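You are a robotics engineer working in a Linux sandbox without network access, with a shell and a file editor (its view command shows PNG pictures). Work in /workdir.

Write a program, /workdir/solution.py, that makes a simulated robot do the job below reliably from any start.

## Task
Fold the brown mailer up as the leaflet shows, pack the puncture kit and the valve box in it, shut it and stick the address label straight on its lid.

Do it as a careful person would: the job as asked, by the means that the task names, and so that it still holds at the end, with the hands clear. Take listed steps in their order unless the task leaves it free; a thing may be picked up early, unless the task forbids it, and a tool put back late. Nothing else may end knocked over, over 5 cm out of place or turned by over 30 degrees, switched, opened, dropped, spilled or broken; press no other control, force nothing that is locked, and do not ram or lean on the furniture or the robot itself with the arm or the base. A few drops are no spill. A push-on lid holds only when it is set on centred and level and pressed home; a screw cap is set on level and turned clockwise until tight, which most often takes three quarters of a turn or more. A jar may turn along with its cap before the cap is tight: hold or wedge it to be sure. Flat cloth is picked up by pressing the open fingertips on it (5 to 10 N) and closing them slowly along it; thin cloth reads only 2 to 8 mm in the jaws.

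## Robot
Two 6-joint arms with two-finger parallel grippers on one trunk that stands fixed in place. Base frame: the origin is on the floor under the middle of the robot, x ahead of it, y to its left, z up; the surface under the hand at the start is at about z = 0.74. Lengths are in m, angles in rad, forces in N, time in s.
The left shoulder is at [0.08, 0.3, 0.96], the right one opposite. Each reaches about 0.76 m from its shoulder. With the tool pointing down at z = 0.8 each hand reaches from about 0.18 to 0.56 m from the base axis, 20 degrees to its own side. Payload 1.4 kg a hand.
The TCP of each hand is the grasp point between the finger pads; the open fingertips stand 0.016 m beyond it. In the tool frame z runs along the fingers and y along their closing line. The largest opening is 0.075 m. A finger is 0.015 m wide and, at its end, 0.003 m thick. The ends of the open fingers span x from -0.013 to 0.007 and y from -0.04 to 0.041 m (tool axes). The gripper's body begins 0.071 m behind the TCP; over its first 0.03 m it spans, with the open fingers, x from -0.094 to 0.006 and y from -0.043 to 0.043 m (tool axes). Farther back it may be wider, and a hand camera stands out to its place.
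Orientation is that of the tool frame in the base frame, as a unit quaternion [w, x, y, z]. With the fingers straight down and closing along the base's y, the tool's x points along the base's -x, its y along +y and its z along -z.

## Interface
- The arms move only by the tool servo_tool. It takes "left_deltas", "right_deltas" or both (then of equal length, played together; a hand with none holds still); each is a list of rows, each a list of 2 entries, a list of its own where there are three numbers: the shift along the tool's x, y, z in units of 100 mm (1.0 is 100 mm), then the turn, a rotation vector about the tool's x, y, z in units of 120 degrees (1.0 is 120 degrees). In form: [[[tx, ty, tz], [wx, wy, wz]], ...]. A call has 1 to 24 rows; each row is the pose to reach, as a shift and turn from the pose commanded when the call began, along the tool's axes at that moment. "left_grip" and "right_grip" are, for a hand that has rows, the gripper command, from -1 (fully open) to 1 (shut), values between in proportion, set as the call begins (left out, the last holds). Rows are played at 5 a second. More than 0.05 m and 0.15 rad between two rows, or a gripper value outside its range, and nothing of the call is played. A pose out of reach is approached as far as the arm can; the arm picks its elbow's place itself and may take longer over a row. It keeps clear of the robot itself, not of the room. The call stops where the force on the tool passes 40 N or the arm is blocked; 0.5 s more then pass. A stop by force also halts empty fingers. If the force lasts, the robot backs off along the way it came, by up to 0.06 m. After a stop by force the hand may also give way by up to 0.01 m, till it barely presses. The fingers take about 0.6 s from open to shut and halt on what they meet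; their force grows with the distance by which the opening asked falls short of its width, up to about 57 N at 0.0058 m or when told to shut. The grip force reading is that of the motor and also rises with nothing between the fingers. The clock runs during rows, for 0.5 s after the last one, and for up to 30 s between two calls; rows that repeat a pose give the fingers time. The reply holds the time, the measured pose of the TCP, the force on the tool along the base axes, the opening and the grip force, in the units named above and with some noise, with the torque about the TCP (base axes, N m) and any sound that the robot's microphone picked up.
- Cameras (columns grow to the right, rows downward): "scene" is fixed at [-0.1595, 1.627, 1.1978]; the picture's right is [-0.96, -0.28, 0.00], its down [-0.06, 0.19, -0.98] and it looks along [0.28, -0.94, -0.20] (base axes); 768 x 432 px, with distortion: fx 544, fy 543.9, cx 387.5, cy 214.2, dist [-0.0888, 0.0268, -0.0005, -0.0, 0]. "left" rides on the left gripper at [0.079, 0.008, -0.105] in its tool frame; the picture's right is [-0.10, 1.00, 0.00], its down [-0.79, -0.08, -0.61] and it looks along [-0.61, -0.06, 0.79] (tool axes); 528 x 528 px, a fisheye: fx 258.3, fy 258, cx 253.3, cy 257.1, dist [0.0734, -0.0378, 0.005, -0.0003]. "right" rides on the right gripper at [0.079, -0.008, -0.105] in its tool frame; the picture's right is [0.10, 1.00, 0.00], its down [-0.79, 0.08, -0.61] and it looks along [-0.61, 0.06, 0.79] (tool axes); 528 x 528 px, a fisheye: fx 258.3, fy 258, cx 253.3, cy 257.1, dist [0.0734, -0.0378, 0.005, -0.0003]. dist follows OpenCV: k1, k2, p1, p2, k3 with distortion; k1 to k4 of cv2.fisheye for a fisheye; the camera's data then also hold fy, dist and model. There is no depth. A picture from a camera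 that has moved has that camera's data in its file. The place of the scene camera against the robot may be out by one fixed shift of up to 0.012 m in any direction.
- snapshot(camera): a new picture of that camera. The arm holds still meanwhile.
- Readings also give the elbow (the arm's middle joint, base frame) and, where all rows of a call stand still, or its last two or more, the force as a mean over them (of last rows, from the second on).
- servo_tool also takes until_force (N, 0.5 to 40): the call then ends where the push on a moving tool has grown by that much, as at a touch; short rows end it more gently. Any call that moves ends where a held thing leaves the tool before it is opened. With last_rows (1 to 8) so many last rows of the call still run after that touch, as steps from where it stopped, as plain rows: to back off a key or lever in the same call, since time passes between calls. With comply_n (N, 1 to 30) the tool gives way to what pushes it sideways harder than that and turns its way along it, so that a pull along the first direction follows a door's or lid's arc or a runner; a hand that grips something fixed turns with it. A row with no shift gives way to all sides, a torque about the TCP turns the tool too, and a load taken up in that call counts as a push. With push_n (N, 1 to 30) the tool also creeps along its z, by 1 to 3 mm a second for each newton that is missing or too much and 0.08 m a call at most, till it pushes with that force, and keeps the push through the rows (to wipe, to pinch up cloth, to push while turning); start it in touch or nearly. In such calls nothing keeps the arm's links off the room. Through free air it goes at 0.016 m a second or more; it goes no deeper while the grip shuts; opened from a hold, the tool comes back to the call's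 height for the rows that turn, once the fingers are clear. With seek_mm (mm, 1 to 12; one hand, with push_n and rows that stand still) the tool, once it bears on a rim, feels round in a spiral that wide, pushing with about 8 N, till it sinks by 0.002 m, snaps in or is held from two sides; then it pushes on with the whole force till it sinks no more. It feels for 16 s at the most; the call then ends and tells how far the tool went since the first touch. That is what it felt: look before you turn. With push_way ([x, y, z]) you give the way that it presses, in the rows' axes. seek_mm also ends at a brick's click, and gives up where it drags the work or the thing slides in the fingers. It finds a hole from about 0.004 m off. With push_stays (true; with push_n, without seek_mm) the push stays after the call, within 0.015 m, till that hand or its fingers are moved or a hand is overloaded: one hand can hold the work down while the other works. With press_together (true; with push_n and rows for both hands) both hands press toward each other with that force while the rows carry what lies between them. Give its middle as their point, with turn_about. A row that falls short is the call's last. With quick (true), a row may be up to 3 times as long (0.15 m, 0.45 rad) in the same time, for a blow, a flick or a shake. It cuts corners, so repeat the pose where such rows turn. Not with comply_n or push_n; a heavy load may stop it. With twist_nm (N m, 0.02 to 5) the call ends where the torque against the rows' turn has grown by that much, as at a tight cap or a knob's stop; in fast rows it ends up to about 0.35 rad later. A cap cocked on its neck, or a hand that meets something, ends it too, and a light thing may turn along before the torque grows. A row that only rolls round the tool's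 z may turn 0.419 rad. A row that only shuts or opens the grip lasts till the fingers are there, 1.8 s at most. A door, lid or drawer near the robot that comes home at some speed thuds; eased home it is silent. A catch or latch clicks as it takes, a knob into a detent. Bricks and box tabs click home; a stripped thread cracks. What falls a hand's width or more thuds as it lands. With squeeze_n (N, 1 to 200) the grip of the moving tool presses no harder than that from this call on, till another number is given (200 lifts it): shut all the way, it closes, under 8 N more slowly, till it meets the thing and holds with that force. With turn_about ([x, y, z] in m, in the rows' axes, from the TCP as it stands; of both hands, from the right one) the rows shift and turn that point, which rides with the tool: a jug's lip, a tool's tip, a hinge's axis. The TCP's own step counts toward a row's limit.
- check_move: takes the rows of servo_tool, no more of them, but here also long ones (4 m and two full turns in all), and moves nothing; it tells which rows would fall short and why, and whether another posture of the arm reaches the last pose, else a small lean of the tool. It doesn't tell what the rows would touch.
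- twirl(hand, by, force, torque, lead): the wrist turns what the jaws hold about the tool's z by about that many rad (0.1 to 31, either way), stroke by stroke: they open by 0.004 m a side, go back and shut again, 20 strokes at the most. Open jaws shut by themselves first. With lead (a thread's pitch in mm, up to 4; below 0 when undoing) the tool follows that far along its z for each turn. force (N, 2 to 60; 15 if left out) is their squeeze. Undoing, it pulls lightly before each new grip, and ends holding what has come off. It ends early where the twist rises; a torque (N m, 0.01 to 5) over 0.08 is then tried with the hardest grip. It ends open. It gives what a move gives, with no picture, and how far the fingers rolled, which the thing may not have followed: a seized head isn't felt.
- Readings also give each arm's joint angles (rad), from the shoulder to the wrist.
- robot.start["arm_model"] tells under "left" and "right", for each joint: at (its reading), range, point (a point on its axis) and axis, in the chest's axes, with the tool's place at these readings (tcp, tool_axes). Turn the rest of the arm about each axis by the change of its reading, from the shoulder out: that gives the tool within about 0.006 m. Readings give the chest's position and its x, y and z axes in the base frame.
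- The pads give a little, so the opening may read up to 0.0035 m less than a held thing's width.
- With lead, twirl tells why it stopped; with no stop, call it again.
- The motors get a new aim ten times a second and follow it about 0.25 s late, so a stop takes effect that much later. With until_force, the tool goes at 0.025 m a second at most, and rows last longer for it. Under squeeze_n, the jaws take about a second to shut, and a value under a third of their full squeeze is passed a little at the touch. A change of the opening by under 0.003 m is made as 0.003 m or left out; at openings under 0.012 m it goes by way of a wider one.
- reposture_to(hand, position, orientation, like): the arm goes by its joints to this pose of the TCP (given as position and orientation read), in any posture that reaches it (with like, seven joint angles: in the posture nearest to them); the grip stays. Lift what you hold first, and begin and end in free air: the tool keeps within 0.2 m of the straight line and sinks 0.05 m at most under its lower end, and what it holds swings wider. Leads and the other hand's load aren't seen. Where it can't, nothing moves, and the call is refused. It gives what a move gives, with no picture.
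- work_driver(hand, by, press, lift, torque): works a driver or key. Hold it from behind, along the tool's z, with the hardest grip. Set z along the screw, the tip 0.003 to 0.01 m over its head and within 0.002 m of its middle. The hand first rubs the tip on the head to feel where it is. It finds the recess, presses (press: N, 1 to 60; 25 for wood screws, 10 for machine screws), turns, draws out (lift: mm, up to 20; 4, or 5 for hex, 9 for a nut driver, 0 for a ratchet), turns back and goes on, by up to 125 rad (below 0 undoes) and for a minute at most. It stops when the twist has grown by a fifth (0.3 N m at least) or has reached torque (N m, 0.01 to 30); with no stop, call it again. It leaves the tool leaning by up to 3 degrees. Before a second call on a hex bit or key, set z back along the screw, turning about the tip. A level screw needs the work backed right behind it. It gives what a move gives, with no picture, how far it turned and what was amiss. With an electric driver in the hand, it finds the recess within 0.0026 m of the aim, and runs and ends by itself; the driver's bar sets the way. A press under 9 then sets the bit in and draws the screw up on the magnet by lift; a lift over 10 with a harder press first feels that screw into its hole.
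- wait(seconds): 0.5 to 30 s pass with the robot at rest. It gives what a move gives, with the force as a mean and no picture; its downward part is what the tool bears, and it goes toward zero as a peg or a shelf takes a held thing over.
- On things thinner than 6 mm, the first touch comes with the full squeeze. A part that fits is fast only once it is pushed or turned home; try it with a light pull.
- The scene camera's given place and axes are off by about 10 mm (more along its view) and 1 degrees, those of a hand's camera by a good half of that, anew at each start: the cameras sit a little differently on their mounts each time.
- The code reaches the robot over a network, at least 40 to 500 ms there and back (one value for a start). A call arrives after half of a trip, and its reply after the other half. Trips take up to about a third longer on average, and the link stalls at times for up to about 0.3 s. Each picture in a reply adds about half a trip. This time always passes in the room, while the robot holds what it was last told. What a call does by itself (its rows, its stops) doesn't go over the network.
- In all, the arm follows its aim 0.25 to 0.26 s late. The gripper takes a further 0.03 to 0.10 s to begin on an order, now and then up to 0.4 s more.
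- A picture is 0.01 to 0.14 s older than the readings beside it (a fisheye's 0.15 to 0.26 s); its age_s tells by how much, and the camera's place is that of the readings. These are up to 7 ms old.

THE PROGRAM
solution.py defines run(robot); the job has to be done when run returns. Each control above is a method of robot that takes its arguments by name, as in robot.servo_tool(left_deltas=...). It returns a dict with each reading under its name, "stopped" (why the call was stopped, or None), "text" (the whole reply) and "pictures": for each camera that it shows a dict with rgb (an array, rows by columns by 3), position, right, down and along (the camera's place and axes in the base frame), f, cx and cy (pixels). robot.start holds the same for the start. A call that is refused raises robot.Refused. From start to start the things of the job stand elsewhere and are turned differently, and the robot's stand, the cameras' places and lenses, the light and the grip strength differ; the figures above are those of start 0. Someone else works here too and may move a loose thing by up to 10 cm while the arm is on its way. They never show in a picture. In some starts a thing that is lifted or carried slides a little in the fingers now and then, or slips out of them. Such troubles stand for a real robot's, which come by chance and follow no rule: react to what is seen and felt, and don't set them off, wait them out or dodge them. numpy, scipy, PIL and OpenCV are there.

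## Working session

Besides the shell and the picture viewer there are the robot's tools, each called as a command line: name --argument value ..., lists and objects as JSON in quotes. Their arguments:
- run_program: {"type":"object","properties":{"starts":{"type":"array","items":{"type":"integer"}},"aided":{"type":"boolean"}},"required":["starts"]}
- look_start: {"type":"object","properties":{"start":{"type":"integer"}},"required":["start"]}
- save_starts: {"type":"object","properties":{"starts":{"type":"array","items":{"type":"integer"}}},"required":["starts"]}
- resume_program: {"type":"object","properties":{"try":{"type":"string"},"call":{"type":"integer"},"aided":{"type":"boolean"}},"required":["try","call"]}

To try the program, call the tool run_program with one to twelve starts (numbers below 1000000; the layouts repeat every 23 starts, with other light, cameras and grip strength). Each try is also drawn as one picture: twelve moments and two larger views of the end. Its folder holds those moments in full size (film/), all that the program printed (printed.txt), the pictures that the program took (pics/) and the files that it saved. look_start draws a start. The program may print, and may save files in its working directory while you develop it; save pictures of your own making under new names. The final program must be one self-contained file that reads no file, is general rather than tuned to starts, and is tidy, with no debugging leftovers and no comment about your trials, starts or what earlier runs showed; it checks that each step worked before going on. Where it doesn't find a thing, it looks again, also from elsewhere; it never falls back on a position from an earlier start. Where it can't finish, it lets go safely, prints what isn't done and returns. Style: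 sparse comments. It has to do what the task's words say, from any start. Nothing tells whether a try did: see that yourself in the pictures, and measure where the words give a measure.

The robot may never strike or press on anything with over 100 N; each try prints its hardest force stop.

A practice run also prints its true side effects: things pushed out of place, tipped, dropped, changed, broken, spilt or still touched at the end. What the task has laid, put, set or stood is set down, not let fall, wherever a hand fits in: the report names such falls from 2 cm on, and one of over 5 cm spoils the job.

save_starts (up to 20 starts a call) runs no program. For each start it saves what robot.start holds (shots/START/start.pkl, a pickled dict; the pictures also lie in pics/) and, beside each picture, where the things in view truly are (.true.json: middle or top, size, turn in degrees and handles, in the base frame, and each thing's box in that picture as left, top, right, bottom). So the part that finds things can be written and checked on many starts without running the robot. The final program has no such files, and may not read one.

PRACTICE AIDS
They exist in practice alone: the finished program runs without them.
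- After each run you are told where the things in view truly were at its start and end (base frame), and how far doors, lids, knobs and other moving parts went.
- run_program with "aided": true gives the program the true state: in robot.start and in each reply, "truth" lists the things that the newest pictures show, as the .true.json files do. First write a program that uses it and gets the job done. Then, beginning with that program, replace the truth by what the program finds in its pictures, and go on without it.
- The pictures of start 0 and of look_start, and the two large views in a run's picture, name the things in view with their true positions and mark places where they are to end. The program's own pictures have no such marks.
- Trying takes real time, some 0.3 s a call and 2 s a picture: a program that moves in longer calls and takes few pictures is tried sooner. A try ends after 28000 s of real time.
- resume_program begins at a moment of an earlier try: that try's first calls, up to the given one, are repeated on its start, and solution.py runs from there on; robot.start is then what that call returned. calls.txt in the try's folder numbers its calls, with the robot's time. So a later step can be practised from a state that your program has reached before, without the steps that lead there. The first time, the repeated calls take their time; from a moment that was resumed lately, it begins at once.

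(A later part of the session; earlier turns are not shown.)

```bash
cd /workdir/dev; cat p4_plan.py; sed -n 1,420p p5_steps.py
```

```text
# ---------------------------------------------------------------- choosing how to do a step

# A fingertip pose in the mailer's frame, with the jaws' gap and the force to exert.
Key = namedtuple("Key", "tip R gap push")
Plan = namedtuple("Plan", "score step arm way seat")
TILTS = np.array([tool(*a) for a in product(range(0, 360, 30), (-20, 0, 20, 40), (-45, -30, -15, 0, 15, 30, 45))])
TURNS = np.arccos(np.clip((np.einsum("aij,bij->ab", TILTS, TILTS) - 1) / 2, -1, 1))
ENOUGH = 0.02


def stacked(keys):
    return Key(*map(np.array, zip(*keys)))


def pick(keys, index):
    return Key(*(a[index] for a in keys))


def placed(key, pose):
    """The key's fingertip pose in the room, for a mailer at pose (x, y, yaw)."""
    turn = rz(pose[..., 2])
    return apply(turn, key.tip) + pose[..., :3] * vec(1, 1, 0) + TABLE * UP, turn @ key.R


def stylus(point, R, push=(0, 0, 0)):
    """The shut fingers with their lowest corner at point (mm)."""
    corner = -6 * np.tanh(20 * R[..., 2:, 0]) * R[..., 0]
    return Key((np.asarray(point) - corner) * MM, R, 0.0, wrench(push))


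def bent(state, **angles):
    state = state.copy()
    for name, angle in angles.items():
        state[2 + INDEX[name]] = rad(angle)
    return state


def local_shape(state):
    return Shape(np.r_[0, 0, 0, state[3:]])


def from_card(centres, states, without=(), skip=0):
    """Room between balls in the mailer's frame and the card in any of the states; skip leaves the fingertips out."""
    keep = np.flatnonzero((np.arange(centres.shape[-2]) >= FINGERS) | (np.arange(centres.shape[-2]) % (FINGERS // 2) >= skip))
    points = centres[..., keep, :] + TABLE * UP
    near = np.min([card_distance(local_shape(state), points, without) for state in states], 0)
    return (np.minimum(near, points[..., 2] - TABLE) - RADII[keep]).min(-1)


def ease_at(room, arm, keys, pose):
    """The room that an arm has at the keys, and the balls that it fills, and the same with its links where they are commanded to."""
    q = inverse(arm.side, *placed(keys, pose))
    told = q + joint_loads(arm.side, q, keys.push @ rz(-pose[..., 2])) * (1 / STIFFNESS + FLEX)
    centres, as_told = balls(arm.side, q, keys.gap), balls(arm.side, told, keys.gap)
    ease = np.minimum.reduce([0.1 * leeway(q), leeway(q), 0.1 * leeway(told) + 0.01, room.free(centres),
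                              (SHELF.distance(as_told) - SHELF_MARGIN - RADII).min(-1)])
    return ease, centres, np.where(LINK[:, None], as_told, centres)


def links_from_card(centres, state, pose):
    return (card_distance(Shape(np.r_[pose[:3], state[3:]]), centres[..., LINK, :]) - RADII[LINK]).min(-1)


class Step:
    """One piece of work: the ways to go about it, the keys of each, and how the other hand may hold the mailer."""
    hold, angle, after = None, None, {}
    # The room that it wants, and poses of the mailer (x, y, yaw in degrees) near which it tends to have it.
    need, spots = 0.016, [(0.42, 0.04, -90)]

    @property
    def title(self):
        return f"{type(self).__name__.lower()} {self.name}"

    def offer(self, ways, keys, states, merit, choices=60):
        """Keep the ways for which the mailer itself leaves most room; each key goes with a state of the mailer."""
        best = np.argsort(-merit)[:min(choices, (merit > 0).sum() + 1)]
        self.ways, self.keys, self.states, self.merit = [ways[k] for k in best], pick(keys, best), states, merit[best]

    def frames(self, pose):
        return pose

    def ease(self, room, arm, keys, pose):
        ease, centres, as_told = ease_at(room, arm, keys, self.frames(pose))
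        links = [links_from_card(centres[:, k], state, pose) for k, state in enumerate(self.states)]
        return np.minimum(ease, np.transpose(links)), as_told

    def candidates(self, room, arm, pose):
        ease, centres = self.ease(room, arm, self.keys, pose)
        return [(min(e, ENOUGH, m) + 0.1 * (min(e, 0.05) + m), arm, *rest)
                for e, m, *rest in zip(ease.min(1), self.merit, self.ways, centres)]

    def best(self, room, pose, least=-1):
        """The plan with most room; below least, its score is only an upper bound."""
        found = [way for arm in room.body.arms for way in self.candidates(room, arm, pose)]
        best, seats = Plan(-1, self, None, None, None), {}
        for score, arm, way, worker in sorted([(room.swayed(f[0]), *f[1:]) for f in found], key=lambda f: -f[0])[:10]:
            seat = None
            if self.hold and score > max(best.score, least):
                if arm not in seats:
                    seats[arm] = self.hold.seats(room, room.other(arm), pose, self.states[::2])
                some, ease, centres = seats[arm]
                ease = room.swayed(np.min([ease] + [apart(centres, pose) for pose in worker], 0))
                seat = self.hold.ways[some[ease.argmax()]]
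                score = min(score, min(ease.max(), ENOUGH) + 0.2 * ease.max())
            if score > best.score:
                best = Plan(score, self, arm, way, seat)
        return best

    def perform(self, job, arm, way, seat):
        holder = job.room.other(arm)
        job.park(arm if self.hold else holder)
        if self.hold:
            self.hold.take(job, holder, seat)
        self.do(job, arm, way, seat)
        job.eyes.expect(10, **self.after)
        if self.hold:
            job.park(arm)
            self.hold.release(job, holder, seat)


class Either:
    """Steps that do the same; whichever has most room is taken."""

    def __init__(self, *steps):
        self.steps, self.title, self.need, self.spots = steps, steps[0].title, steps[0].need, steps[0].spots

    def best(self, room, pose, least=-1):
        return max((step.best(room, pose, least) for step in self.steps), key=lambda plan: plan.score)


class Hold(Step):
    """Ways for a hand to keep the mailer in place; the last key of each is the one that is held."""

    def seats(self, room, arm, pose, states):
        ease, centres, as_told = ease_at(room, arm, self.keys, pose)
        ease = np.minimum(ease.min(1), self.merit)
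        some = np.argsort(-ease)[:250]
        links = [links_from_card(centres[some, -1], state, pose) for state in states]
        return some, np.min([ease[some]] + links, 0), as_told[some, -1]


# ---------------------------------------------------------------- where to put the mailer

GRID = np.stack(np.meshgrid(np.arange(0.27, 0.64, 0.015), np.arange(-0.245, 0.36, 0.015), rad(np.arange(-180, 180, 7.5)),
                            indexing="ij"), -1)


def wrap(angle):
    return (angle + np.pi) % (2 * np.pi) - np.pi


def between(a, b, count):
    step = b - a
    step[2] = wrap(step[2])
    return a + np.linspace(0, 1, count)[:, None] * step


def travel(a, b):
    return norm((b - a)[..., :2]) + 0.15 * np.abs(wrap((b - a)[..., 2]))


def lack_of_room(steps, room, pose, enough=np.inf):
    """By how much the tightest of the steps falls short; the reckoning ends once that passes enough."""
    lack = -np.inf
    for step in steps:
        if lack < enough:
            lack = max(lack, step.need - step.best(room, pose, step.need - enough).score)
    return lack


class Floor:
    """The poses to which the mailer, folded as it is, can be slid without meeting anything."""

    def __init__(self, room, state):
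        self.room, self.start = room, state[:3]
        shape, outside = local_shape(state), np.ones((400, 400), np.uint8)
        for R, t, outline in zip(shape.R, shape.t, OUTLINES):
            cv2.fillConvexPoly(outside, np.int32(np.round((outline @ R[:2, :2].T + t[:2]) / (2 * MM) + 200)), 0)
        self.field = cv2.distanceTransform(outside, cv2.DIST_L2, 5) * 2 * MM
        self.feet = vec(*product((-0.083, 0.083), (-0.062, 0.062), [0]), shape.at("back", 0, 116) * vec(1, 1, 0))
        self.things = np.vstack([block.outline() for block in room.blocks.values()] + [vec(0.1, 0, 0)])
        self.poses = np.vstack([GRID.reshape(-1, 3), self.start])
        clear = np.concatenate([self.clearance(part) for part in np.array_split(self.poses, 20)])
        index = np.arange(len(self.poses) - 1).reshape(GRID.shape[:3])
        near = np.flatnonzero(travel(self.start, self.poses) < 0.03)
        pairs = [(index[1:], index[:-1]), (index[:, 1:], index[:, :-1]), (index, np.roll(index, 1, 2)),
                 (near, np.full_like(near, len(self.poses) - 1))]
        a, b = (np.concatenate([pair[k].ravel() for pair in pairs]) for k in (0, 1))
        tight = np.minimum(clear[a], clear[b])
        a, b, tight = (v[tight > min(0.012, clear[-1] - 2 * MM)] for v in (a, b, tight))
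        cost = (travel(self.poses[a], self.poses[b]) + 1e-6) * (1 + 200 * np.maximum(0.025 - tight, 0))
        self.cost, self.before = dijkstra(coo_matrix((cost, (a, b)), (len(clear),) * 2), False, len(clear) - 1, True)
        self.cost[:-1][clear[:-1] < 0.014] = np.inf

    def distance(self, poses, points):
        """From the card, with the mailer at each pose, to the nearest of the points."""
        local = (points - poses[..., None, :]) @ rz(poses[..., 2])
        cells = np.clip(np.round(local[..., :2] / (2 * MM) + 200).astype(int), 0, 399)
        return self.field[cells[..., 1], cells[..., 0]].min(-1)

    def clearance(self, poses):
        feet = self.feet @ rz(-poses[..., 2]) + poses[..., None, :]
        return np.minimum(self.distance(poses, self.things), self.room.on_table(feet).min(-1) + 0.01)

    def way_to(self, goal):
        """Poses along a way to the goal, in as few straight slides as may be."""
        stops = [np.where(np.isfinite(self.cost), travel(goal, self.poses), np.inf).argmin()]
        while self.before[stops[-1]] >= 0:
            stops.append(self.before[stops[-1]])
        stops, way = self.poses[stops], [self.start]
        while len(stops) > 1:
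            for k, stop in enumerate(stops[:-1]):
                leg = between(way[-1], stop, int(travel(way[-1], stop) / 0.008) + 2)
                if self.clearance(leg).min() > min(self.clearance(stops[k:]).min(), 0.025) - 3 * MM:
                    break
            way, stops = way + list(leg[1:]), stops[:k + 1]
        return np.array(way)

    def place_for(self, steps):
        """A pose at which the steps have room, or the roomiest found; poses near one that fails are tried late."""
        spots = np.array(steps[0].spots) * (1, 1, rad(1))
        doubt = 0.3 * self.cost + travel(self.poses[:, None], spots).min(1) + 0.15 * self.room.whim * self.room.chance.random(len(self.cost))
        best = lack_of_room(steps, self.room, self.start) - 2 * MM, self.start
        for tries in range(150):
            k = doubt.argmin()
            if best[0] <= max(tries - 25, 0) * 0.08 * MM or not np.isfinite(doubt[k]):
                break
            lack = lack_of_room(steps, self.room, self.poses[k], best[0])
            log("    try", self.poses[k] * (1e3, 1e3, deg(1)), "lack %.1f" % (lack * 1e3))  # DEV
            if lack < max(best[0] - MM, 1e-9):
                best = lack, self.poses[k]
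            doubt += (0.02 + 5 * min(lack, 0.02)) * np.exp(-(travel(self.poses, self.poses[k]) / 0.05) ** 2)
        return best[1]


# ---------------------------------------------------------------- the steps

class Side:
    """Poses for work at one side of the mailer: the jaws close along u, which runs outward; lengths in mm."""

    def __init__(self, out, flip, along, pitch):
        self.turn, self.flip, self.along, self.pitch = rz(rad(out)), flip, along, pitch

    def key(self, u, z, lean, gap=0, push=(0, 0), finger=1):
        """The end of the outer finger (or, with -1, the inner) at (u, z), the hand leaning outward."""
        R = self.turn @ tool(90 * self.flip, self.pitch, lean * self.flip)
        corner = R @ vec(6 * np.sign(self.pitch), -finger * self.flip * gap / 2, 0) * MM
        tip = self.turn @ vec(u, self.along, z) * MM - corner
        return Key(tip, R, gap * MM, wrench(self.turn @ vec(push[0], 0, push[1]), corner))


def sides(out, alongs, pitches=(-20, -10, 0, 10, 20, 30)):
    return [Side(out, *way) for way in product((1, -1), alongs, pitches)]


def slack(key):
    return key._replace(push=SLACK)


def with_parts(name):
    return [part for part in NAMES if MOVES_WITH[INDEX[part], INDEX[name]]]


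class Press(Hold):
    """A fingertip presses on the card."""

    def __init__(self, states, points, force, height=CARD, tilts=TILTS):
        ways = [stylus((*point, height), R, -force * UP) for point in points for R in tilts]
        keys = pick(stacked(ways), (slice(None), None))
        room = 2 * from_card(hand_balls(*keys[:3]), states, skip=3)[:, 0] - MM
        self.offer(ways, keys, states, np.minimum(room, 0.028 - 0.025 * (1 + keys.R[:, 0, 2, 2])), len(ways))

    def take(self, job, arm, seat):
        job.approach(arm, slack(seat)._replace(tip=seat.tip + 10 * MM * UP))
        job.follow(arm, [slack(seat), seat], 0.02)
        job.eyes.moved()

    def release(self, job, arm, seat):
        job.leave(arm, -0.03 * arm.aim[1][:, 2])


class Pinch(Hold):
    """A standing panel is pinched from above; if a wall is named, that is then brought to the angle."""

    def __init__(self, states, name, points, force=0, wall=None, angle=0, squeeze=22):
        self.name, self.wall, self.angle, self.force, self.squeeze = name, wall, angle, force, squeeze
        self.after = {wall: np.clip(angle, -2, 89)} if wall else {}
        ways, state = list(product(points, (1, -1), (-55, -45, -30, -15, 0, 15, 30, 45, 55))), states[0]
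        upright = self.stood(state, angle)
        keys = stacked([stacked([self.at(way, state, 40, 36), self.at(way, state, 0, 36), self.at(way, upright, press=force)]) for way in ways])
        centres = hand_balls(*keys[:3])
        room = np.minimum(from_card(centres[:, :2], [state], [name], skip=3).min(1), from_card(centres[:, 2], states[1:] + [upright], [name], skip=3))
        self.offer(ways, keys, [state, state, upright], 2 * room - 1e-4 * np.abs([way[2] for way in ways]), len(ways))

    def stood(self, state, angle):
        return bent(state, **{self.wall: angle}) if self.wall else state

    def at(self, way, state, off=0, gap=CARD, press=0, lift=0):
        (x, y), flip, pitch = way
        shape, along = local_shape(state), rz(rad(pitch)) @ vec(0, -np.sign(y), 0)
        R = shape.R[INDEX[self.name]] @ np.array([np.cross(flip * UP, along), flip * UP, along]).T
        return Key(shape.at(self.name, x, y + off * np.sign(y)) + (lift * MM - TABLE) * UP, R, gap * MM, wrench(-press * UP))

    def grip(self, job, arm, way):
        job.approach(arm, self.at(way, job.state, 40, 36))
        job.follow(arm, [self.at(way, job.state, 0, 36)], 0.04)
        job.body.settle(arm)
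        job.squeeze(arm, self.squeeze)
        job.eyes.moved(3 * MM, 3)

    def take(self, job, arm, way):
        self.grip(job, arm, way)
        if self.wall:
            angles = np.linspace(job.eyes.angle(self.wall), self.angle, 3)
            job.follow(arm, [self.at(way, self.stood(job.state, angle), press=3) for angle in angles], 0.03, 1)
< truncated lines 318-381 >
... = job.body.arms
        # The hand that reaches farther across goes first.
        order = sorted(zip(arms, self.seats), key=lambda pair: pair[0].side * placed(self.keys(pair[0], *pair[1], job.state[:3]), job.state)[0][1])
        job.park(order[1][0])
        for arm, seat in order:
            key = self.keys(arm, *seat, job.state[:3])
            job.approach(arm, slack(key)._replace(tip=key.tip + 10 * MM * UP))
        poses = self.poses + np.linspace(1, 0, len(self.poses))[:, None] * wrap(job.state[:3] - self.poses[0])
        tracks = {arm: placed(self.keys(arm, *seat, poses), poses) for arm, seat in zip(arms, self.seats)}

        def both(rows, lift, press, drag, speed):
            job.body.play({arm: [(tips[k] + lift * UP, R[k], wrench(drag * unit(np.gradient(tips, axis=0))[k] - press * UP)) for k in rows]
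                           for arm, (tips, R) in tracks.items()}, speed)

        both([0], 0, 0, 0, 0.02)
        both([0], 0, 9, 0, 0.02)
        job.eyes.moved(8 * MM, 4, poses[-1])
        both(range(len(poses)), 0, 9, 4, 0.06)
        both([-1], 0, 0, 0, 0.03)
        both([-1], 0.02, 0, 0, 0.04)


class Carry:
    """The mailer is dragged along a way by its front wall."""

    def __init__(self, room, state, poses):
        self.poses, self.hold, self.score = poses, handle([state]), -np.inf
        some = poses[np.linspace(0, len(poses) - 1, 7).astype(int)]
        for arm in room.body.arms:
            ease = np.min([self.hold.ease(room, arm, self.hold.keys, pose)[0].min(1) for pose in some], 0)
            ease = np.minimum(np.minimum(ease, self.hold.merit), 0.03) - 1e-4 * np.abs([way[0][0] for way in self.hold.ways])
            if ease.max() > self.score:
                self.score, self.arm, self.way = ease.max(), arm, self.hold.ways[ease.argmax()]

    def do(self, job):
        job.park(job.room.other(self.arm))
        self.hold.grip(job, self.arm, self.way)
        poses = self.poses + np.linspace(1, 0, len(self.poses))[:, None] * wrap(job.state[:3] - self.poses[0])
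        key = self.hold.at(self.way, job.state, lift=5)
        job.eyes.moved(4 * MM, 3, poses[-1])
        job.body.play({self.arm: list(zip(*placed(key, poses)))}, 0.06)
        self.hold.release(job, self.arm, self.way)


class Prise(Step):
    """One fingertip stands on the card while the other, squeezing a flat panel's edge, swings it up till the crease sets."""
    name, hinge, length = "front", 61.5, 55
    spots = [(0.4, 0.04, -55), (0.4, 0.02, -130), (0.38, 0.15, -45), (0.37, 0.14, -145), (0.48, 0.05, 5), (0.48, 0.05, 35),
             (0.48, 0.04, 150), (0.48, 0.04, 178)]

    def __init__(self, state, angle):
        self.angle, self.after = angle, {"front": spring_back(angle)}
        self.rest = max(0, deg(state[2 + INDEX["front"]]))
        ways = sides(-90, (-60, -35, 35, 60), (-10, 0, 10, 20))
        keys = stacked([stacked(self.path(way)[3::2] + self.path(way)[-1:]) for way in ways])
        room = 8 * MM + 2 * from_card(hand_balls(*keys[:3]), [state], with_parts("front"), skip=6).min(-1)
        self.offer(ways, keys, [state] * 5, np.minimum(room, ENOUGH) - 1e-4 * np.abs([way.pitch for way in ways]))

    def path(self, way):
        foot = vec(self.hinge + self.length * np.cos(rad(self.rest)) - 70, CARD)
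        key = partial(way.key, lean=2.4, gap=75, finger=-1)
        drop = self.length * np.sin(rad(self.rest))
        keys = [key(foot[0], 13 + drop), key(*foot), key(*foot)._replace(push=wrench(-10 * UP)), key(*foot, push=(0, -28))]
        keys[-1].push[1] *= 0.75
        for angle in np.linspace(self.rest, self.angle, 7):
            span = vec(self.hinge, 0) + self.length * polar(angle) - foot
            lean = np.arcsin(drop / norm(span)) - np.arctan2(span[1], span[0])
            keys.append(way.key(*foot, deg(lean), np.sqrt(span @ span - drop ** 2), (-6, -28), -1))
        return keys

    def do(self, job, arm, way, seat):
        keys = self.path(way)
        job.approach(arm, keys[0])
        job.follow(arm, keys[1:4], 0.02)
        job.follow(arm, keys[3:4], 0.02, 1, squeeze_n=16, rest=6)
        for part in (keys[4:7], keys[7:9], keys[9:]):
            job.follow(arm, part, 0.01, 1)
        job.follow(arm, [keys[-1]._replace(push=keys[-1].push / 3)], 0.02, -1, squeeze_n=200)
        job.leave(arm)


def finger_skin():
    """Points on a finger, from the end of its gripping face; y runs toward its back."""
    up = np.arange(0, 57, 2.0)
    back, thick = np.interp(up, (0, 22, 36, 56), (5, 16, 27, 56)), np.interp(up, (0, 16, 32, 56), (3, 5.5, 10, 20))
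    return np.vstack([np.c_[x, y, -up] for x, share in ((6 + 0 * up, 1), (3 - back / 2, 1), (-back, 0.6)) for y in (0 * up, share * thick)]) * MM


SKIN = finger_skin()


def spring_back(angle):
    return 0.6 * (angle - 12)


def strain(ease):
    return np.exp(-np.maximum(ease, -0.05) / 0.006)


def easiest_paths(ease, turning):
    """For each tilt at the middle key: the cost of the easiest run of tilts through all keys, and that run."""
    cost, middle = strain(ease), ease.shape[1] // 2
    total, runs = cost[:, middle].copy(), [np.arange(len(ease))]
    for columns in (range(middle), range(ease.shape[1] - 1, middle, -1)):
        so_far, came = 0, []
        for k in columns:
            options = so_far + cost[:, k] + (turning[k].T if k < middle else turning[k - 1])
            came.append(options.argmin(1))
            so_far = options.min(1)
        total += so_far
        runs.reverse()
        for step in came[::-1]:
            runs.append(step[runs[-1]])
    return total, np.transpose(runs)


class Fold(Step):
    """A fingertip pushes a panel round its crease from behind. A route lists (angle, x, y, force), with places on the flat blank."""

    def __init__(self, state, name, touched, routes, seats, press, gap=0.0, dwell=6):
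        self.name, self.touched, self.gap, self.dwell, self.angle = name, touched, gap, dwell, routes[0][-1][0]
        self.angles = np.linspace(deg(state[2 + INDEX[name]]), self.angle, 8)
        self.states = [self.bent(state, angle) for angle in self.angles]
        usable = np.abs(TILTS[:, 2, 1]) > (0.3 if gap else -1)
        turns, self.tilts = TURNS[usable][:, usable], TILTS[usable]
        self.turning = np.where(turns < rad(37), 0.08 * turns, 1e6)
        # Till it yields again, a crease that has been bent before takes less force.
        share = np.minimum((self.angles - self.angles[0] + 16) / (0.54 * abs(self.angles[0]) + 16), 1)
        marks = [[np.interp(self.angles, *np.transpose(route)[[0, k]]) for k in (1, 2, 3)] for route in routes]
        self.routes = [self.follow(np.c_[x, y, share * force]) for x, y, force in marks]
        self.hold, self.after = self.holder(seats, press), {name: max(spring_back(self.angles[-1]) + 5, self.angles[0])}

    def holder(self, seats, press):
        return Press(self.states, seats, press)

    def bent(self, state, angle):
        return bent(state, **{self.name: angle})

    def leading(self, state, lead):
        return 1 + lead

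    def touch(self, shape, point, normal):
        """Where the pushing finger's end is when it bears on the card at or beside the point, and by how much it leads the rest."""
        R = self.tilts
        lower = -np.sign(R[:, 2, 1] + 1e-9)[:, None] * R[..., 1]
        skin = SKIN[:, :1] * R[:, None, :, 0] + SKIN[:, 1:2] * lower[:, None] + SKIN[:, 2:] * R[:, None, :, 2]
        if not self.gap:
            skin = np.concatenate([skin, skin - 2 * SKIN[:, 1:2] * lower[:, None]], 1)
        upper = np.resize(SKIN[:, 2], skin.shape[1]) < -0.02
        end, lead, some = np.tile(point, (len(R), 1)), np.zeros(len(R)), np.arange(len(R))
        for share in (0.8, 0.8, 0.8, 1):
            depth = np.full(skin[some].shape[:2], -0.03)
            for k in map(INDEX.get, self.touched):
                local = (end[some, None] + skin[some] - shape.t[k]) @ shape.R[k]
                depth = np.maximum(depth, np.where(beyond_outline(k, local[..., :2]) < 0, local[..., 2] + CARD / 2 * MM, -1))
            sunk = np.maximum(depth.max(1), -6 * MM)
            end[some] -= sunk[:, None] * normal
            lead[some] = depth[:, ~upper].max(1) - depth[:, upper].max(1)
            lack = np.maximum(TABLE - end[some, 2] - skin[some, :, 2].min(1), 0)
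            end[some] += (share * lack / R[some, 2, 2])[:, None] * R[some, :, 2]
            some = some[lack > 0]
        return end, lower, lead

    def follow(self, marks):
        """For each tilt of the hand: keys that just touch the card, how well they do, and the way in."""
        R, keys, merit, gap = self.tilts, [], [], np.full(len(self.tilts), self.gap)
        for state, (x, y, force) in zip(self.states, marks):
            shape = local_shape(state)
            k = min(map(INDEX.get, self.touched), key=lambda k: beyond_outline(k, vec(x, y) * MM))
            point, normal = shape.at(NAMES[k], x, y), shape.R[k][:, 2]
            end, lower, lead = self.touch(shape, point, normal)
            tip = end - self.gap / 2 * lower - TABLE * UP
            slant = np.minimum(R[..., 2] @ normal, 0)
            push = force * (1 + slant ** 2)[:, None] * unit(normal - slant[:, None] * R[..., 2])
            keys.append(Key(tip, R, gap, np.stack([push, np.cross(self.gap / 2 * lower, push)], 1)))
            centres = hand_balls(tip, R, gap)
            body = card_distance(shape, centres[:, FINGERS:] + TABLE * UP) - RADII[FINGERS:centres.shape[1]]
            overlap = -beyond_outline(k, ((end - shape.t[k]) @ shape.R[k])[:, :2])
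            merit.append(np.min([8 * MM + 2 * from_card(centres, [state], self.touched, skip=3), 4 * MM + 2 * body.min(1),
                                 0.1 * (slant + 0.95), 8 * MM + 3 * overlap,
                                 0.05 + (end - point) @ normal, self.leading(state, lead)], 0))
            if len(keys) == 1:
                away = tip - 0.012 * (R[..., 2] + normal)
                away[:, 2] = np.maximum(away[:, 2], np.minimum(tip[:, 2] + 8 * MM, 0.025))
        sweeps = np.array([self.sweep(keys[k:k + 2], merit[k:k + 2], self.states[k:k + 2]) for k in range(len(keys) - 1)])
        return Key(*(np.swapaxes(a, 0, 1) for a in stacked(keys))), np.transpose(merit), away, sweeps

    def sweep(self, keys, merit, states):
        """For each pair of tilts at two keys: the room that the hand has on its way from one to the other."""
        room, shape = np.full(self.turning.shape, 0.05), local_shape(np.mean(states, 0))
        i, j = np.nonzero((self.turning < 1) & (merit[0][:, None] > 0) & (merit[1] > 0))
        a, b = (hand_balls(*key[:3]) + TABLE * UP for key in keys)
        radii = RADII[:a.shape[1]]
        near = [card_distance(shape, centres, self.touched) - radii for centres in (a, b)]
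        pair, ball = np.nonzero((near[0][i] + near[1][j] < norm(a[i] - b[j]) + 0.01) & (norm(a[i] - b[j]) > 0.025))
        for t in (0.25, 0.5, 0.75):
            distance = card_distance(shape, (1 - t) * a[i[pair], ball] + t * b[j[pair], ball], self.touched) - radii[ball]
            np.minimum.at(room, (i[pair], j[pair]), 8 * MM + 2 * distance)
        return room

    def candidates(self, room, arm, pose):
        found, columns = [], np.arange(len(self.states))
        for keys, merit, away, sweeps in self.routes:
            ease, centres = self.ease(room, arm, keys, pose)
            ease = np.minimum(ease, merit)
            outside = ease_at(room, arm, slack(pick(keys, (slice(None), 0)))._replace(tip=away), pose)[0]
            ease[:, 0] = np.minimum(ease[:, 0], outside + 8 * MM)
            cost, runs = easiest_paths(np.minimum(ease, 0.03), self.turning + strain(sweeps))
            for run in runs[np.argsort(cost)[:8]]:
                least = min(ease[run, columns].min(), sweeps[columns[:-1], run[:-1], run[1:]].min())
                found.append((min(least, ENOUGH) + 0.2 * least - 5e-4 * self.turning[run[1:], run[:-1]].sum() / 0.08,
                              arm, (pick(keys, (run, columns)), away[run[0]]), centres[run, columns]))
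        return found

    def do(self, job, arm, way, seat):
        keys = [pick(way[0], k) for k in range(len(self.states))]
        outside = slack(keys[0])._replace(tip=way[1])
        low = self.gap and keys[0].tip[2] < 0.02
        job.approach(arm, outside)
        if low:
            job.follow(arm, [outside._replace(tip=np.r_[outside.tip[:2], keys[0].tip[2]], push=wrench(-UP))], 0.02)
        job.follow(arm, [keys[0]._replace(push=keys[0].push / 2 - wrench(2 * UP * low))], 0.02)
        job.bear(arm, keys[1:] + keys[-1:])
        job.dwell(self.dwell)
        job.eyes.expect(12, **self.after)
        job.follow(arm, [slack(key) for key, angle in zip(keys, self.angles) if angle > spring_back(self.angles[-1]) - 20][::-1], 0.08)
        job.leave(arm, -0.04 * arm.aim[1][:, 2])


class Front(Fold):
    spots = Prise.spots

    def __init__(self, state, angle):
        routes = [[(0, x, -108, 4), (60, x, -106, 4.5), (angle, x, -103, 5)] for x in (-35, 35)]
        super().__init__(state, "front", with_parts("front"), routes, list(product((-45, -20, 0, 20, 45), (10, 35))), 24, 0.03, 4)

    def leading(self, state, lead):
        """While the wall is low, the finger has to point in under it."""
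        return 0.05 * self.tilts[:, 1, 2] + (state[2 + INDEX["front"]] + state[-1] > rad(50))


class Tilt(Fold):
    """With the back wall held down, the base is swung up: that opens the way to get behind the wall."""
    spots, leading = Prise.spots, Front.leading

    def __init__(self, state, angle):
        routes = [[(0, x, -108, 1.5), (22, x, -99, 1.5), (45, x, -93, 1.5), (angle, x, -92, 1.5)] for x in (-35, 35)]
        super().__init__(state, "back", with_parts("front"), routes, list(product((-50, -25, 0, 25, 50), (88, 98))), 20, 0.03, 4)
        self.after["rock"] = self.after["back"]

    def bent(self, state, angle):
        return bent(state, back=angle, rock=angle)


class Flatten(Step):
    """A mailer that has come to rest on its back wall is tipped back onto its base."""
    name, after, need = "rock", {"rock": 0}, 0.008

    def __init__(self, state):
        states = [bent(state, rock=share * deg(state[-1])) for share in (1, 1, 0.5, 0)]
        ways = list(product(product((-50, 0, 50), (0, 25)), TILTS[TILTS[:, 2, 2] < -0.8]))
        shapes = list(map(local_shape, states))
        keys = stacked([stacked([stylus((shape.at("base", *point, off) - TABLE * UP) / MM, R) for shape, off in zip(shapes, (18, 2, 2, 3))])
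                        for point, R in ways])
        centres = hand_balls(*keys[:3])
        room = np.min([from_card(centres[:, k], [s], skip=3) for k, s in enumerate(states)], 0)
        self.offer([pick(keys, k) for k in range(len(ways))], keys, states, 2 * room, 200)

    def do(self, job, arm, way, seat):
        job.approach(arm, pick(way, 0))
        job.follow(arm, [pick(way, k) for k in (1, 2, 3)], 0.03)
        job.leave(arm)


class Back(Fold):
```

View /workdir/runs/083_start28/film.png

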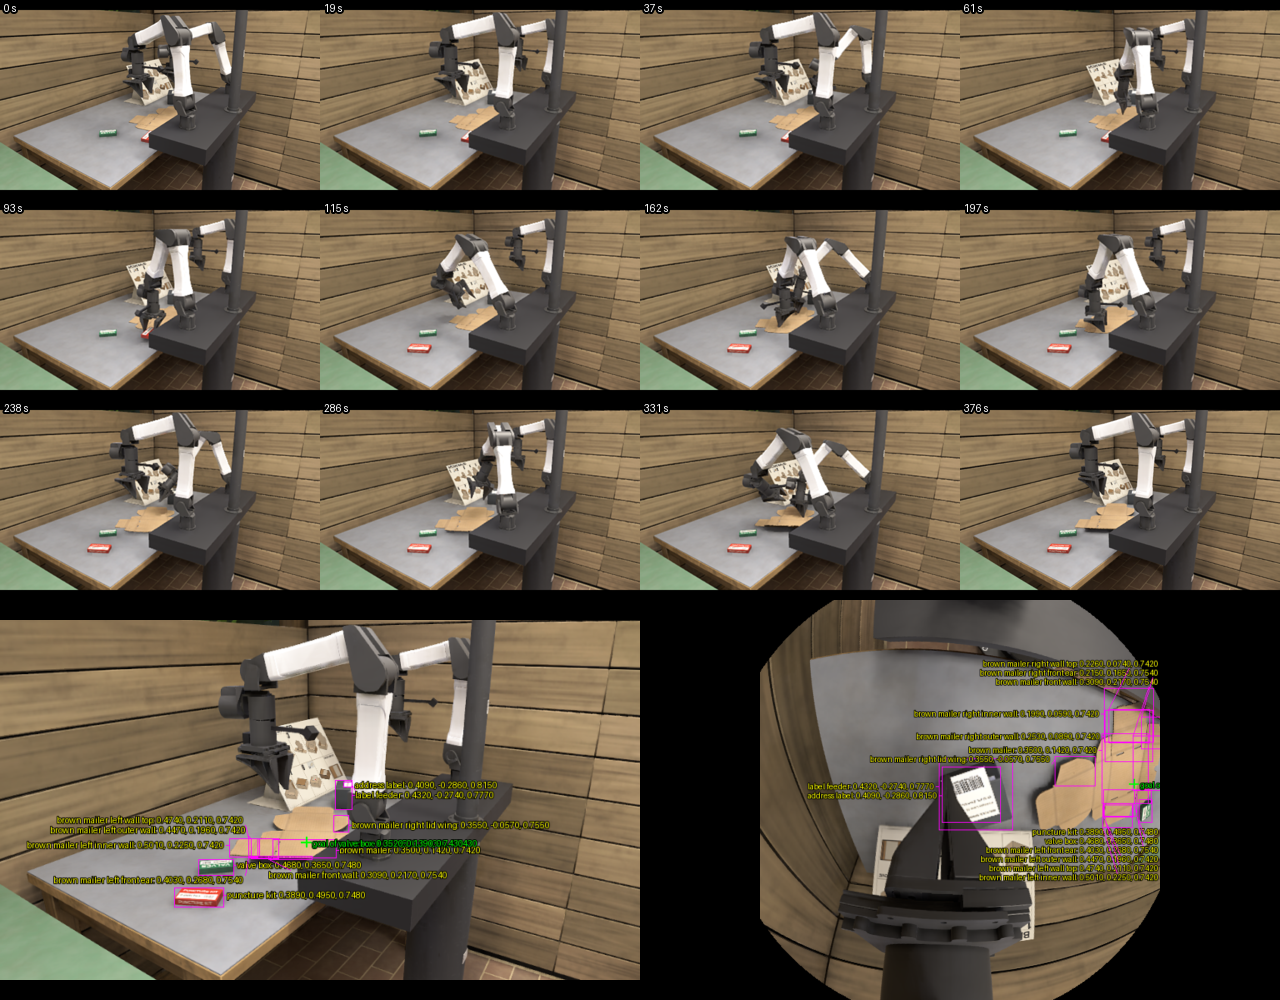

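```bash
cd /workdir/dev; cat p3_room.py; cat /workdir/tmp/t21.py; cat off.py
```

```text
# ---------------------------------------------------------------- keeping clear

# Balls (x, y, z, radius) in mm from the fingertip, in the tool's axes.
FINGER_BALLS = vec((0, 2, -4, 4), (0, 3, -15, 6), (-10, 3, -22, 6), (-2, 6, -32, 8), (-20, 5, -36, 7), (-4, 10, -50, 10),
                   (-22, 9, -52, 9), (-40, 6, -50, 8), (-6, 13, -72, 13), (-30, 13, -72, 13), (-55, 10, -70, 11),
                   (-72, 8, -72, 9), (-87, 6, -76, 7))
BODY_BALLS = vec(*[(x, y, -102, 16) for x in (-79, -56, -32, -9) for y in (-28, 0, 28)],
                 (0, 0, -141, 11), (30, 0, -139, 13), (60, 0, -137, 14), (91, 0, -135, 22),
                 (-44, 0, -135, 29), (-44, 0, -160, 29), (-44, 0, -185, 29))
RADII = np.r_[FINGER_BALLS[:, 3], FINGER_BALLS[:, 3], BODY_BALLS[:, 3], 31, 31, 30, 40, [38] * 5, 50, 30, 20] * MM
FINGERS = 2 * len(FINGER_BALLS)
LINK = np.arange(len(RADII)) >= FINGERS + len(BODY_BALLS) - 4
# The robot keeps its own links farther apart than it does its hands.
KEEP_OFF = np.r_[0.009 * LINK[:-3], 0.02, 0.025, 0.03]
WIDE = 0.075


def hand_balls(tip, R, gap):
    finger = FINGER_BALLS[:, :3] * MM
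    local = np.vstack([finger, finger * vec(1, -1, 1), BODY_BALLS[:, :3] * MM])
    local = local + np.multiply.outer(gap, np.outer(np.repeat([0.5, -0.5, 0], [len(finger)] * 2 + [len(BODY_BALLS)]), (0, 1, 0)))
    return tip[..., None, :] + local @ np.swapaxes(R, -1, -2)


def balls(side, q, gap):
    """Centres of the balls that cover a hand and its forearm."""
    points, axes, R = chain(side, q)
    shoulder, elbow, knuckle, wrist = (points[..., k, None, :] for k in (1, 2, 3, 4))
    motor = wrist + side * axes[..., 4, None, :] * vec([0.04], [0.068]) + 0.1 * (knuckle - wrist)
    bow = np.cross(axes[..., 2, None, :], elbow - knuckle) * vec(0, 0.03, 0.06, 0.06, 0.06, 0.04, 0)[:, None]
    return np.concatenate([hand_balls(points[..., 5, :] + R @ HAND, R, gap), motor, (wrist + knuckle) / 2,
                           knuckle + (elbow - knuckle) * np.linspace(0, 1, 7)[:, None] + bow,
                           elbow + (shoulder - elbow) * vec([0.25], [0.5])], -2)


class Block:
    """An upright box."""

    def __init__(self, x, y, yaw, size, floor=TABLE):
        self.centre, self.yaw, self.half = vec(x, y, floor + size[2] / 2), yaw, vec(*size) / 2

    def distance(self, points):
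        return norm(np.maximum(np.abs((points - self.centre) @ rz(self.yaw)) - self.half, 0))

    @property
    def pose(self):
        return np.r_[self.centre[:2], self.yaw]

    def silhouette(self, eye):
        """Points on the outline as seen from eye, in the block's axes, and the way that each edge runs."""
        facing = (eye - self.centre) @ rz(self.yaw) * vec([1], [-1]) > self.half
        points, ways = [], []
        for k, a, b in product(range(3), (0, 1), (0, 1)):
            i, j = (k + 1) % 3, (k + 2) % 3
            if facing[a, i] != facing[b, j]:
                for t in np.linspace(-0.85, 0.85, int(self.half[k] / (2 * MM))):
                    points.append(np.roll((t, 1 - 2 * a, 1 - 2 * b), k) * self.half)
                    ways.append(np.eye(3)[k])
        return np.array(points), np.array(ways)

    def trace(self, view, image, least, reaches=(26, 16, 10, 6, 4, 3), height_sd=1.5 * MM):
        """Move the block so that its outline lies where the image falls off. Gives the share of it that matches."""
        start = np.r_[self.centre, self.yaw]
        x, info = start.copy(), np.diag(vec(0.03, 0.03, height_sd, 0.5) ** -2)
        for reach in reaches:
            local, ways = self.silhouette(view.p)

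            def pixels(x, ahead=0):
                return view.project(x[:3] + (local + ahead * ways) @ rz(-x[3]))

            normal = unit((pixels(x, MM) - pixels(x)) @ rz(1.571)[:2, :2])
            normal *= np.sign(((pixels(x) - view.project(x[:3])) * normal).sum(1))[:, None]
            steps = np.arange(-reach - 2, reach + 2.1, 0.5)
            line = view.sample(image, pixels(x)[:, None] + normal[:, None] * steps[None, :, None])
            score = (line[:, 1:-5] - line[:, 5:-1]) / 2 + (line[:, :-6] - line[:, 6:]) / 2
            offset, height = peak(score * np.exp(-0.5 * (steps[3:-3] / (1.5 * reach)) ** 2), steps[3:-3])
            target = pixels(x) + normal * offset[:, None]
            seen = view.inside(pixels(x))
            for _ in range(3):
                error = ((pixels(x) - target) * normal).sum(1)
                J = np.transpose([((pixels(x + d) - target) * normal).sum(1) - error for d in np.eye(4) * 1e-5]) / 1e-5
                weight = seen * (height > least) / (1 + (4 * error / reach) ** 2) / (reach / 2) ** 2
                x -= np.linalg.solve(info + J.T @ (J * weight[:, None]), info @ (x - start) + J.T @ (weight * error))
            self.centre, self.yaw = x[:3].copy(), x[3]
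        return np.sum(seen & (height > least) & (np.abs(error) < 1 + 1.2 * MM * norm(J[:, :3]))) / max(seen.sum(), 0.7 * len(seen))

    def outline(self, inset=0):
        corners = vec((1, 1, 0), (-1, 1, 0), (-1, -1, 0), (1, -1, 0)) * (self.half - inset)
        edges = [np.linspace(a, b, int(norm(b - a) / 0.015) + 2) for a, b in zip(corners, np.roll(corners, 1, 0))]
        return self.centre + np.vstack(edges) @ rz(-self.yaw)

    def frame(self):
        return np.vstack([self.outline() + level * self.half * UP for level in (-1, 0, 1)])


SHELF = Block(0, 0, 0, (0.3, 0.84, 0.063), 0.83)
SHELF_MARGIN = 0.024


def card_distance(shape, points, without=()):
    best = np.full(points.shape[:-1], np.inf)
    for k, name in enumerate(NAMES):
        if name not in without:
            local = (points - shape.t[k]) @ shape.R[k]
            best = np.minimum(best, np.hypot(np.maximum(beyond_outline(k, local[..., :2]), 0), local[..., 2]))
    return best - CARD / 2 * MM


def apart(a, b):
    """Least room between two arms' balls; b may hold several poses."""
    pad = RADII + KEEP_OFF
    b = b.reshape(-1, 3)
    squares = (a * a).sum(-1)[..., None] + (b * b).sum(-1) - 2 * a @ b.T
    return (np.sqrt(np.maximum(squares, 0)) - pad[:, None] - np.resize(pad, len(b))).min((-1, -2))


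class Room:
    """What the arms must stay clear of, and ways round it."""
    # By what share chance may sway the choice among plans, so that one that has failed isn't made again.
    whim, chance = 0, np.random.default_rng(0)

    def __init__(self, body, eyes):
        self.body, self.eyes = body, eyes
        self.blocks = {}
        self.table = Block(0.5, 0, 0, (0.7, 1, 0))

    def without(self, *names):
        room = copy(self)
        room.blocks = {name: block for name, block in self.blocks.items() if name not in names}
        return room

    def swayed(self, scores):
        return scores - np.maximum(scores, 0) * self.whim * self.chance.random(np.shape(scores))

    def on_table(self, points):
        """How far the points are inside the table's edge."""
        return (self.table.half - np.abs((points - self.table.centre) @ rz(self.table.yaw)))[..., :2].min(-1)

    def set_off(self, view, hide=True):
        """Mark where the view has bare table behind the mailer, and what other things may hide."""
        view.backdrop = np.zeros_like(view.clear)
        cv2.fillPoly(view.backdrop, [np.int32(view.project(self.table.outline(0.015)))], 1)
        for name, block in [("shelf", SHELF), *self.blocks.items()]:
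            view.paint(view.clear if hide and name in ("shelf", "feeder") else view.backdrop, block.frame())
        return view

    def other(self, arm):
        return self.body.arms[arm.side > 0]

    def standing(self, arm):
        return balls(arm.side, np.array([inverse(arm.side, *pose) for pose in (arm.aim, arm.command)]), arm.gap)

    def free(self, centres):
        """Room between the balls and everything but the mailer, the other arm and, for fingers, the table."""
        room = SHELF.distance(centres) - SHELF_MARGIN
        room[..., FINGERS:] = np.minimum(room, centres[..., 2] - TABLE)[..., FINGERS:]
        room[..., 0] = np.minimum(room[..., 0], self.on_table(centres[..., 0, :]) + 0.02 + 10 * np.maximum(centres[..., 0, 2] - TABLE - 8 * MM, 0))
        for block in self.blocks.values():
            room = np.minimum(room, block.distance(centres))
        return (room - RADII).min(-1)

    def clearance(self, arm, q, gap):
        centres, shapes = balls(arm.side, q, gap), self.eyes.shapes
        near = np.min([centres[..., 2] - TABLE] + [card_distance(shape, centres) for shape in shapes], 0) - RADII
        room = [near.min(-1), self.free(centres), apart(centres, self.standing(self.other(arm)))]
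        if arm.cargo is not None:
            tip, R = forward(arm.side, q)
            points = tip[..., None, :] + arm.cargo @ np.swapaxes(R, -1, -2)
            room += [card_distance(shapes[0], points).min(-1)] + [block.distance(points).min(-1) for block in self.blocks.values()]
        return np.min(room, 0)

    def home(self, arm):
        return vec(0.27, 0.34 * arm.side, 0.97), DOWN

    def way_out(self, arm, q, gap):
        """Joint angles, a short step apart, that lead from a tight place toward free air."""
        first, way = forward(arm.side, q)[0], [q]
        for _ in range(14):
            tip, R = forward(arm.side, way[-1])
            tips = tip + 0.01 * unit(self.chance.normal(size=(150, 3)))
            q = inverse(arm.side, tips, Rotation.from_rotvec(self.chance.normal(0, 0.04, (150, 3))).as_matrix() @ R)
            way.append(q[np.argmax(np.minimum(self.clearance(arm, q, gap), 0.3 * leeway(q)) + 0.15 * norm(tips - first))])
        return way[2::2]

    def route(self, arm, goal, gap, margin=0.018, detours=0):
        """Joint angles along a short way to the goal that keeps clear; it may be tight only near its ends."""
        side, poses = arm.side, [arm.aim, goal, self.home(arm)]
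        for (tip, R), length in product(poses[:2], (0.03, 0.07, 0.13, 0.22)):
            back = unit((foot(side) - tip) * vec(1, 1, 0))
            for way in (UP, -R[:, 2], unit(UP + back), unit(UP - self.eyes.shape.R[0][:, 1]), unit(vec(0, side, 0.4)), unit(UP - back)):
                poses.append((tip + length * way, R))
            poses.append((tip + length * UP + 0.3 * length * back, tool(deg(np.arctan2(-back[1], -back[0])), 25)))
        nodes = np.array([inverse(side, *pose) for pose in poses])
        if detours:
            more = nodes[self.chance.integers(2, size=400)] + self.chance.normal(size=(400, 6)) * self.chance.uniform(0.05, 0.45, (400, 1))
            nodes = np.vstack([nodes, more[self.clearance(arm, more, gap) > margin][:detours], *[self.way_out(arm, q, gap) for q in nodes[:2]]])
        nodes = np.vstack([nodes[:2], nodes[2:][leeway(nodes[2:]) > 0.03]])
        ends = balls(side, nodes[:2], gap)
        tight = self.clearance(arm, nodes[:2], gap) - 1.5 * MM
        marks = balls(side, nodes, gap)[:, [0, FINGERS - 1, FINGERS + 15, -12]]
        lengths = norm(marks[:, None] - marks[None]).max(-1) + 0.02 * norm(nodes[:, None] - nodes[None])

        def steps(i, j):
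            return nodes[i] + np.linspace(0, 1, int(lengths[i, j] / 0.008) + 2)[1:, None] * (nodes[j] - nodes[i])

        def lack(i, j):
            q = steps(i, j)
            gone = norm(balls(side, q, gap)[:, None, :FINGERS] - ends[None, :, :FINGERS]).max(-1)
            needed = np.minimum(margin, (tight + 0.12 * gone).min(1))
            return max(0, (needed - self.clearance(arm, q, gap)).max())

        queue, reached = [(0, 0, False, [0])], set()
        while True:
            _, cost, checked, way = heappop(queue)
            if way[-1] in reached:
                continue
            if not checked and len(way) > 1:
                cost += 100 * lack(*way[-2:])
                heappush(queue, (cost + lengths[way[-1], 1], cost, True, way))
                continue
            if way[-1] == 1:
                log("   route", way, "cost %.2f" % cost, "tight", tight * 1e3, "DETOUR" * bool(detours))  # DEV
                legs = list(zip(way, way[1:]))
                short = max(lack(*leg) for leg in legs)
                if not detours and short > 0.006:
                    return self.route(arm, goal, gap, margin, 40)
                if short > 0.012 and tight[1] < min(tight[0], 0.04):
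                    raise Snag(f"the {arm.name} hand has no clear way")
                return np.vstack([steps(*leg) for leg in legs])
            reached.add(way[-1])
            for j in set(range(len(nodes))) - reached:
                onward = cost + lengths[way[-1], j] + 0.02
                heappush(queue, (onward + lengths[j, 1], onward, False, way + [j]))

    def go(self, arm, tip, R, gap=None, speed=0.14):
        """Take the hand to a pose through free air, opening it to gap once it is clear of things."""
        def roomy(q):
            return np.minimum(self.clearance(arm, q, arm.gap), self.clearance(arm, q, gap)) > 0.014

        if gap is not None and abs(gap - arm.gap) > 4 * MM and not roomy(inverse(arm.side, *arm.aim)):
            way = self.route(arm, self.home(arm), arm.gap)
            self.body.play({arm: list(zip(*forward(arm.side, way[:roomy(way).argmax() + 1])))}, speed)
        way = self.route(arm, (tip, R), arm.gap if gap is None else gap)
        self.body.play({arm: list(zip(*forward(arm.side, way)))}, speed, None if gap is None else {arm: 1 - 2 * gap / WIDE})
exec(open('/workdir/dev/off.py').read())
J=load('/workdir/runs/080_start19/m5.pkl')[1]; S.J,S.B,S.E=J,J.body,J.eyes
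step=J.next_steps()[0]; plan=step.best(J.room,J.state); print(plan.score,S.describe(plan))
arm=plan.arm; h=J.room.other(arm)
h.aim=h.command=S.placed(plan.seat,J.state); h.gap=0
arm.aim=arm.command=J.room.home(arm); arm.gap=0
key=S.slack(S.pick(plan.way[0],0))._replace(tip=plan.way[1])
tip,R=S.placed(key,J.state); print(tip,R[:,2])
def parts(q,gap=0):
    c=S.balls(arm.side,q,gap); sh=J.eyes.shapes
    d={'card':np.min([S.card_distance(s,c) for s in sh],0)-S.RADII,'table':c[...,2]-S.TABLE-S.RADII,'shelf':S.SHELF.distance(c)-S.SHELF_MARGIN-S.RADII,**{n:b.distance(c)-S.RADII for n,b in J.room.blocks.items()}}
    return {k:(round(v.min()*1e3),int(v.argmin())) for k,v in d.items() if v.min()<0.03}, round(float(S.leeway(q)),2)
for name,way in dict(back=-R[:,2],up=S.UP,x=S.rz(J.state[2])[:,0],y=S.rz(J.state[2])[:,1]).items():
    for l in (0,0.02,0.04,0.07,0.13): print(name,l,parts(S.inverse(arm.side,tip+l*way,R)))
t=time.time(); w=J.room.route(arm,(tip,R),0); print(time.time()-t,np.round(J.room.clearance(arm,w,0)[-30:]*1e3))
# offline helpers: load solution as module with a fake robot
import pickle,sys,os,json,glob,time,types
os.chdir('/workdir/tmp')
S=types.ModuleType('S'); sys.modules['S']=S
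exec(compile(open('/workdir/solution.py').read(),'solution.py','exec'),S.__dict__)
np=S.np
S.log=print
def truth(n):
    T={}
    for f in glob.glob(f'/workdir/shots/{n}/**/*.true.json',recursive=True):
        d=json.load(open(f))
        for t in (d if isinstance(d,list) else d['things']): T[t['name']]=t
    return T
def job(n,true=True):
    r=types.SimpleNamespace(start=pickle.load(open(f'/workdir/shots/{n}/start.pkl','rb')))
    J=S.Job(r); T=truth(n)
    if true:
        t=T['address label']; T['label feeder']=dict(centre=np.array(t['centre'])+S.rz(np.radians(t['yaw']))@[0,0.026,0],yaw=t['yaw'])
        t=T['brown mailer']; J.eyes.moved(0.003,1,(t['centre'][0],t['centre'][1],np.radians(t['yaw'])))
        for name,key,size in (("feeder","label feeder",(0.125,0.125,0.08)),("kit","puncture kit",(0.095,0.05,0.016)),("valves","valve box",(0.085,0.045,0.016))):
            if key in T: J.room.blocks[name]=S.Block(*T[key]['centre'][:2],np.radians(T[key]['yaw']),size)
    return J,T
def why(J,arm,keys,st):
    q=S.inverse(arm.side,*S.placed(keys,st)); c=S.balls(arm.side,q,keys.gap)
    out={'lee':round(float(S.leeway(q).min()),2)}
    for n,d in [('shelf',S.SHELF.distance(c)-0.012),('table',np.where(np.arange(c.shape[-2])>=S.FINGERS,c[...,2]-S.TABLE,1))]+[(n,b.distance(c)) for n,b in J.room.blocks.items()]:
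        d=d-S.RADII; i=np.unravel_index(d.argmin(),d.shape); 
        if d.min()<0.03: out[n]=(round(d.min()*1e3),tuple(map(int,i)))
    return out
def ckpt(run,name):
    import io
    class U(pickle.Unpickler):
        def find_class(s,m,n): return getattr(S,n) if hasattr(S,n) and not m.startswith('numpy') else super().find_class(m,n)
    c,J,T,l=U(open(glob.glob(f'/workdir/runs/{run:03d}_*/{name}.pkl')[0],'rb')).load()
    S.J,S.B,S.E=J,J.body,J.eyes; S.TRUTH.update(T)
    return J
def load(f):
    class U(pickle.Unpickler):
        def find_class(s,m,n): return getattr(S,n) if hasattr(S,n) and not m.startswith('numpy') else super().find_class(m,n)
    return U(open(f,'rb')).load()
def wake(v):
    v.rgb=v.rgb.astype(np.float32)
    if not hasattr(v,'clear'): v.clear=np.ones((528,528),np.uint8); v.blot(v.arms[0],v.arms[1]+0.0005)
    return v
def survey(n):
    views,J,T=load(glob.glob(f'/workdir/runs/*_start{n}/survey.pkl')[-1])
    S.J,S.B,S.E=J,J.body,J.eyes; S.TRUTH.clear(); S.TRUTH.update(T)
    return [wake(v) for v in views],J,T
```

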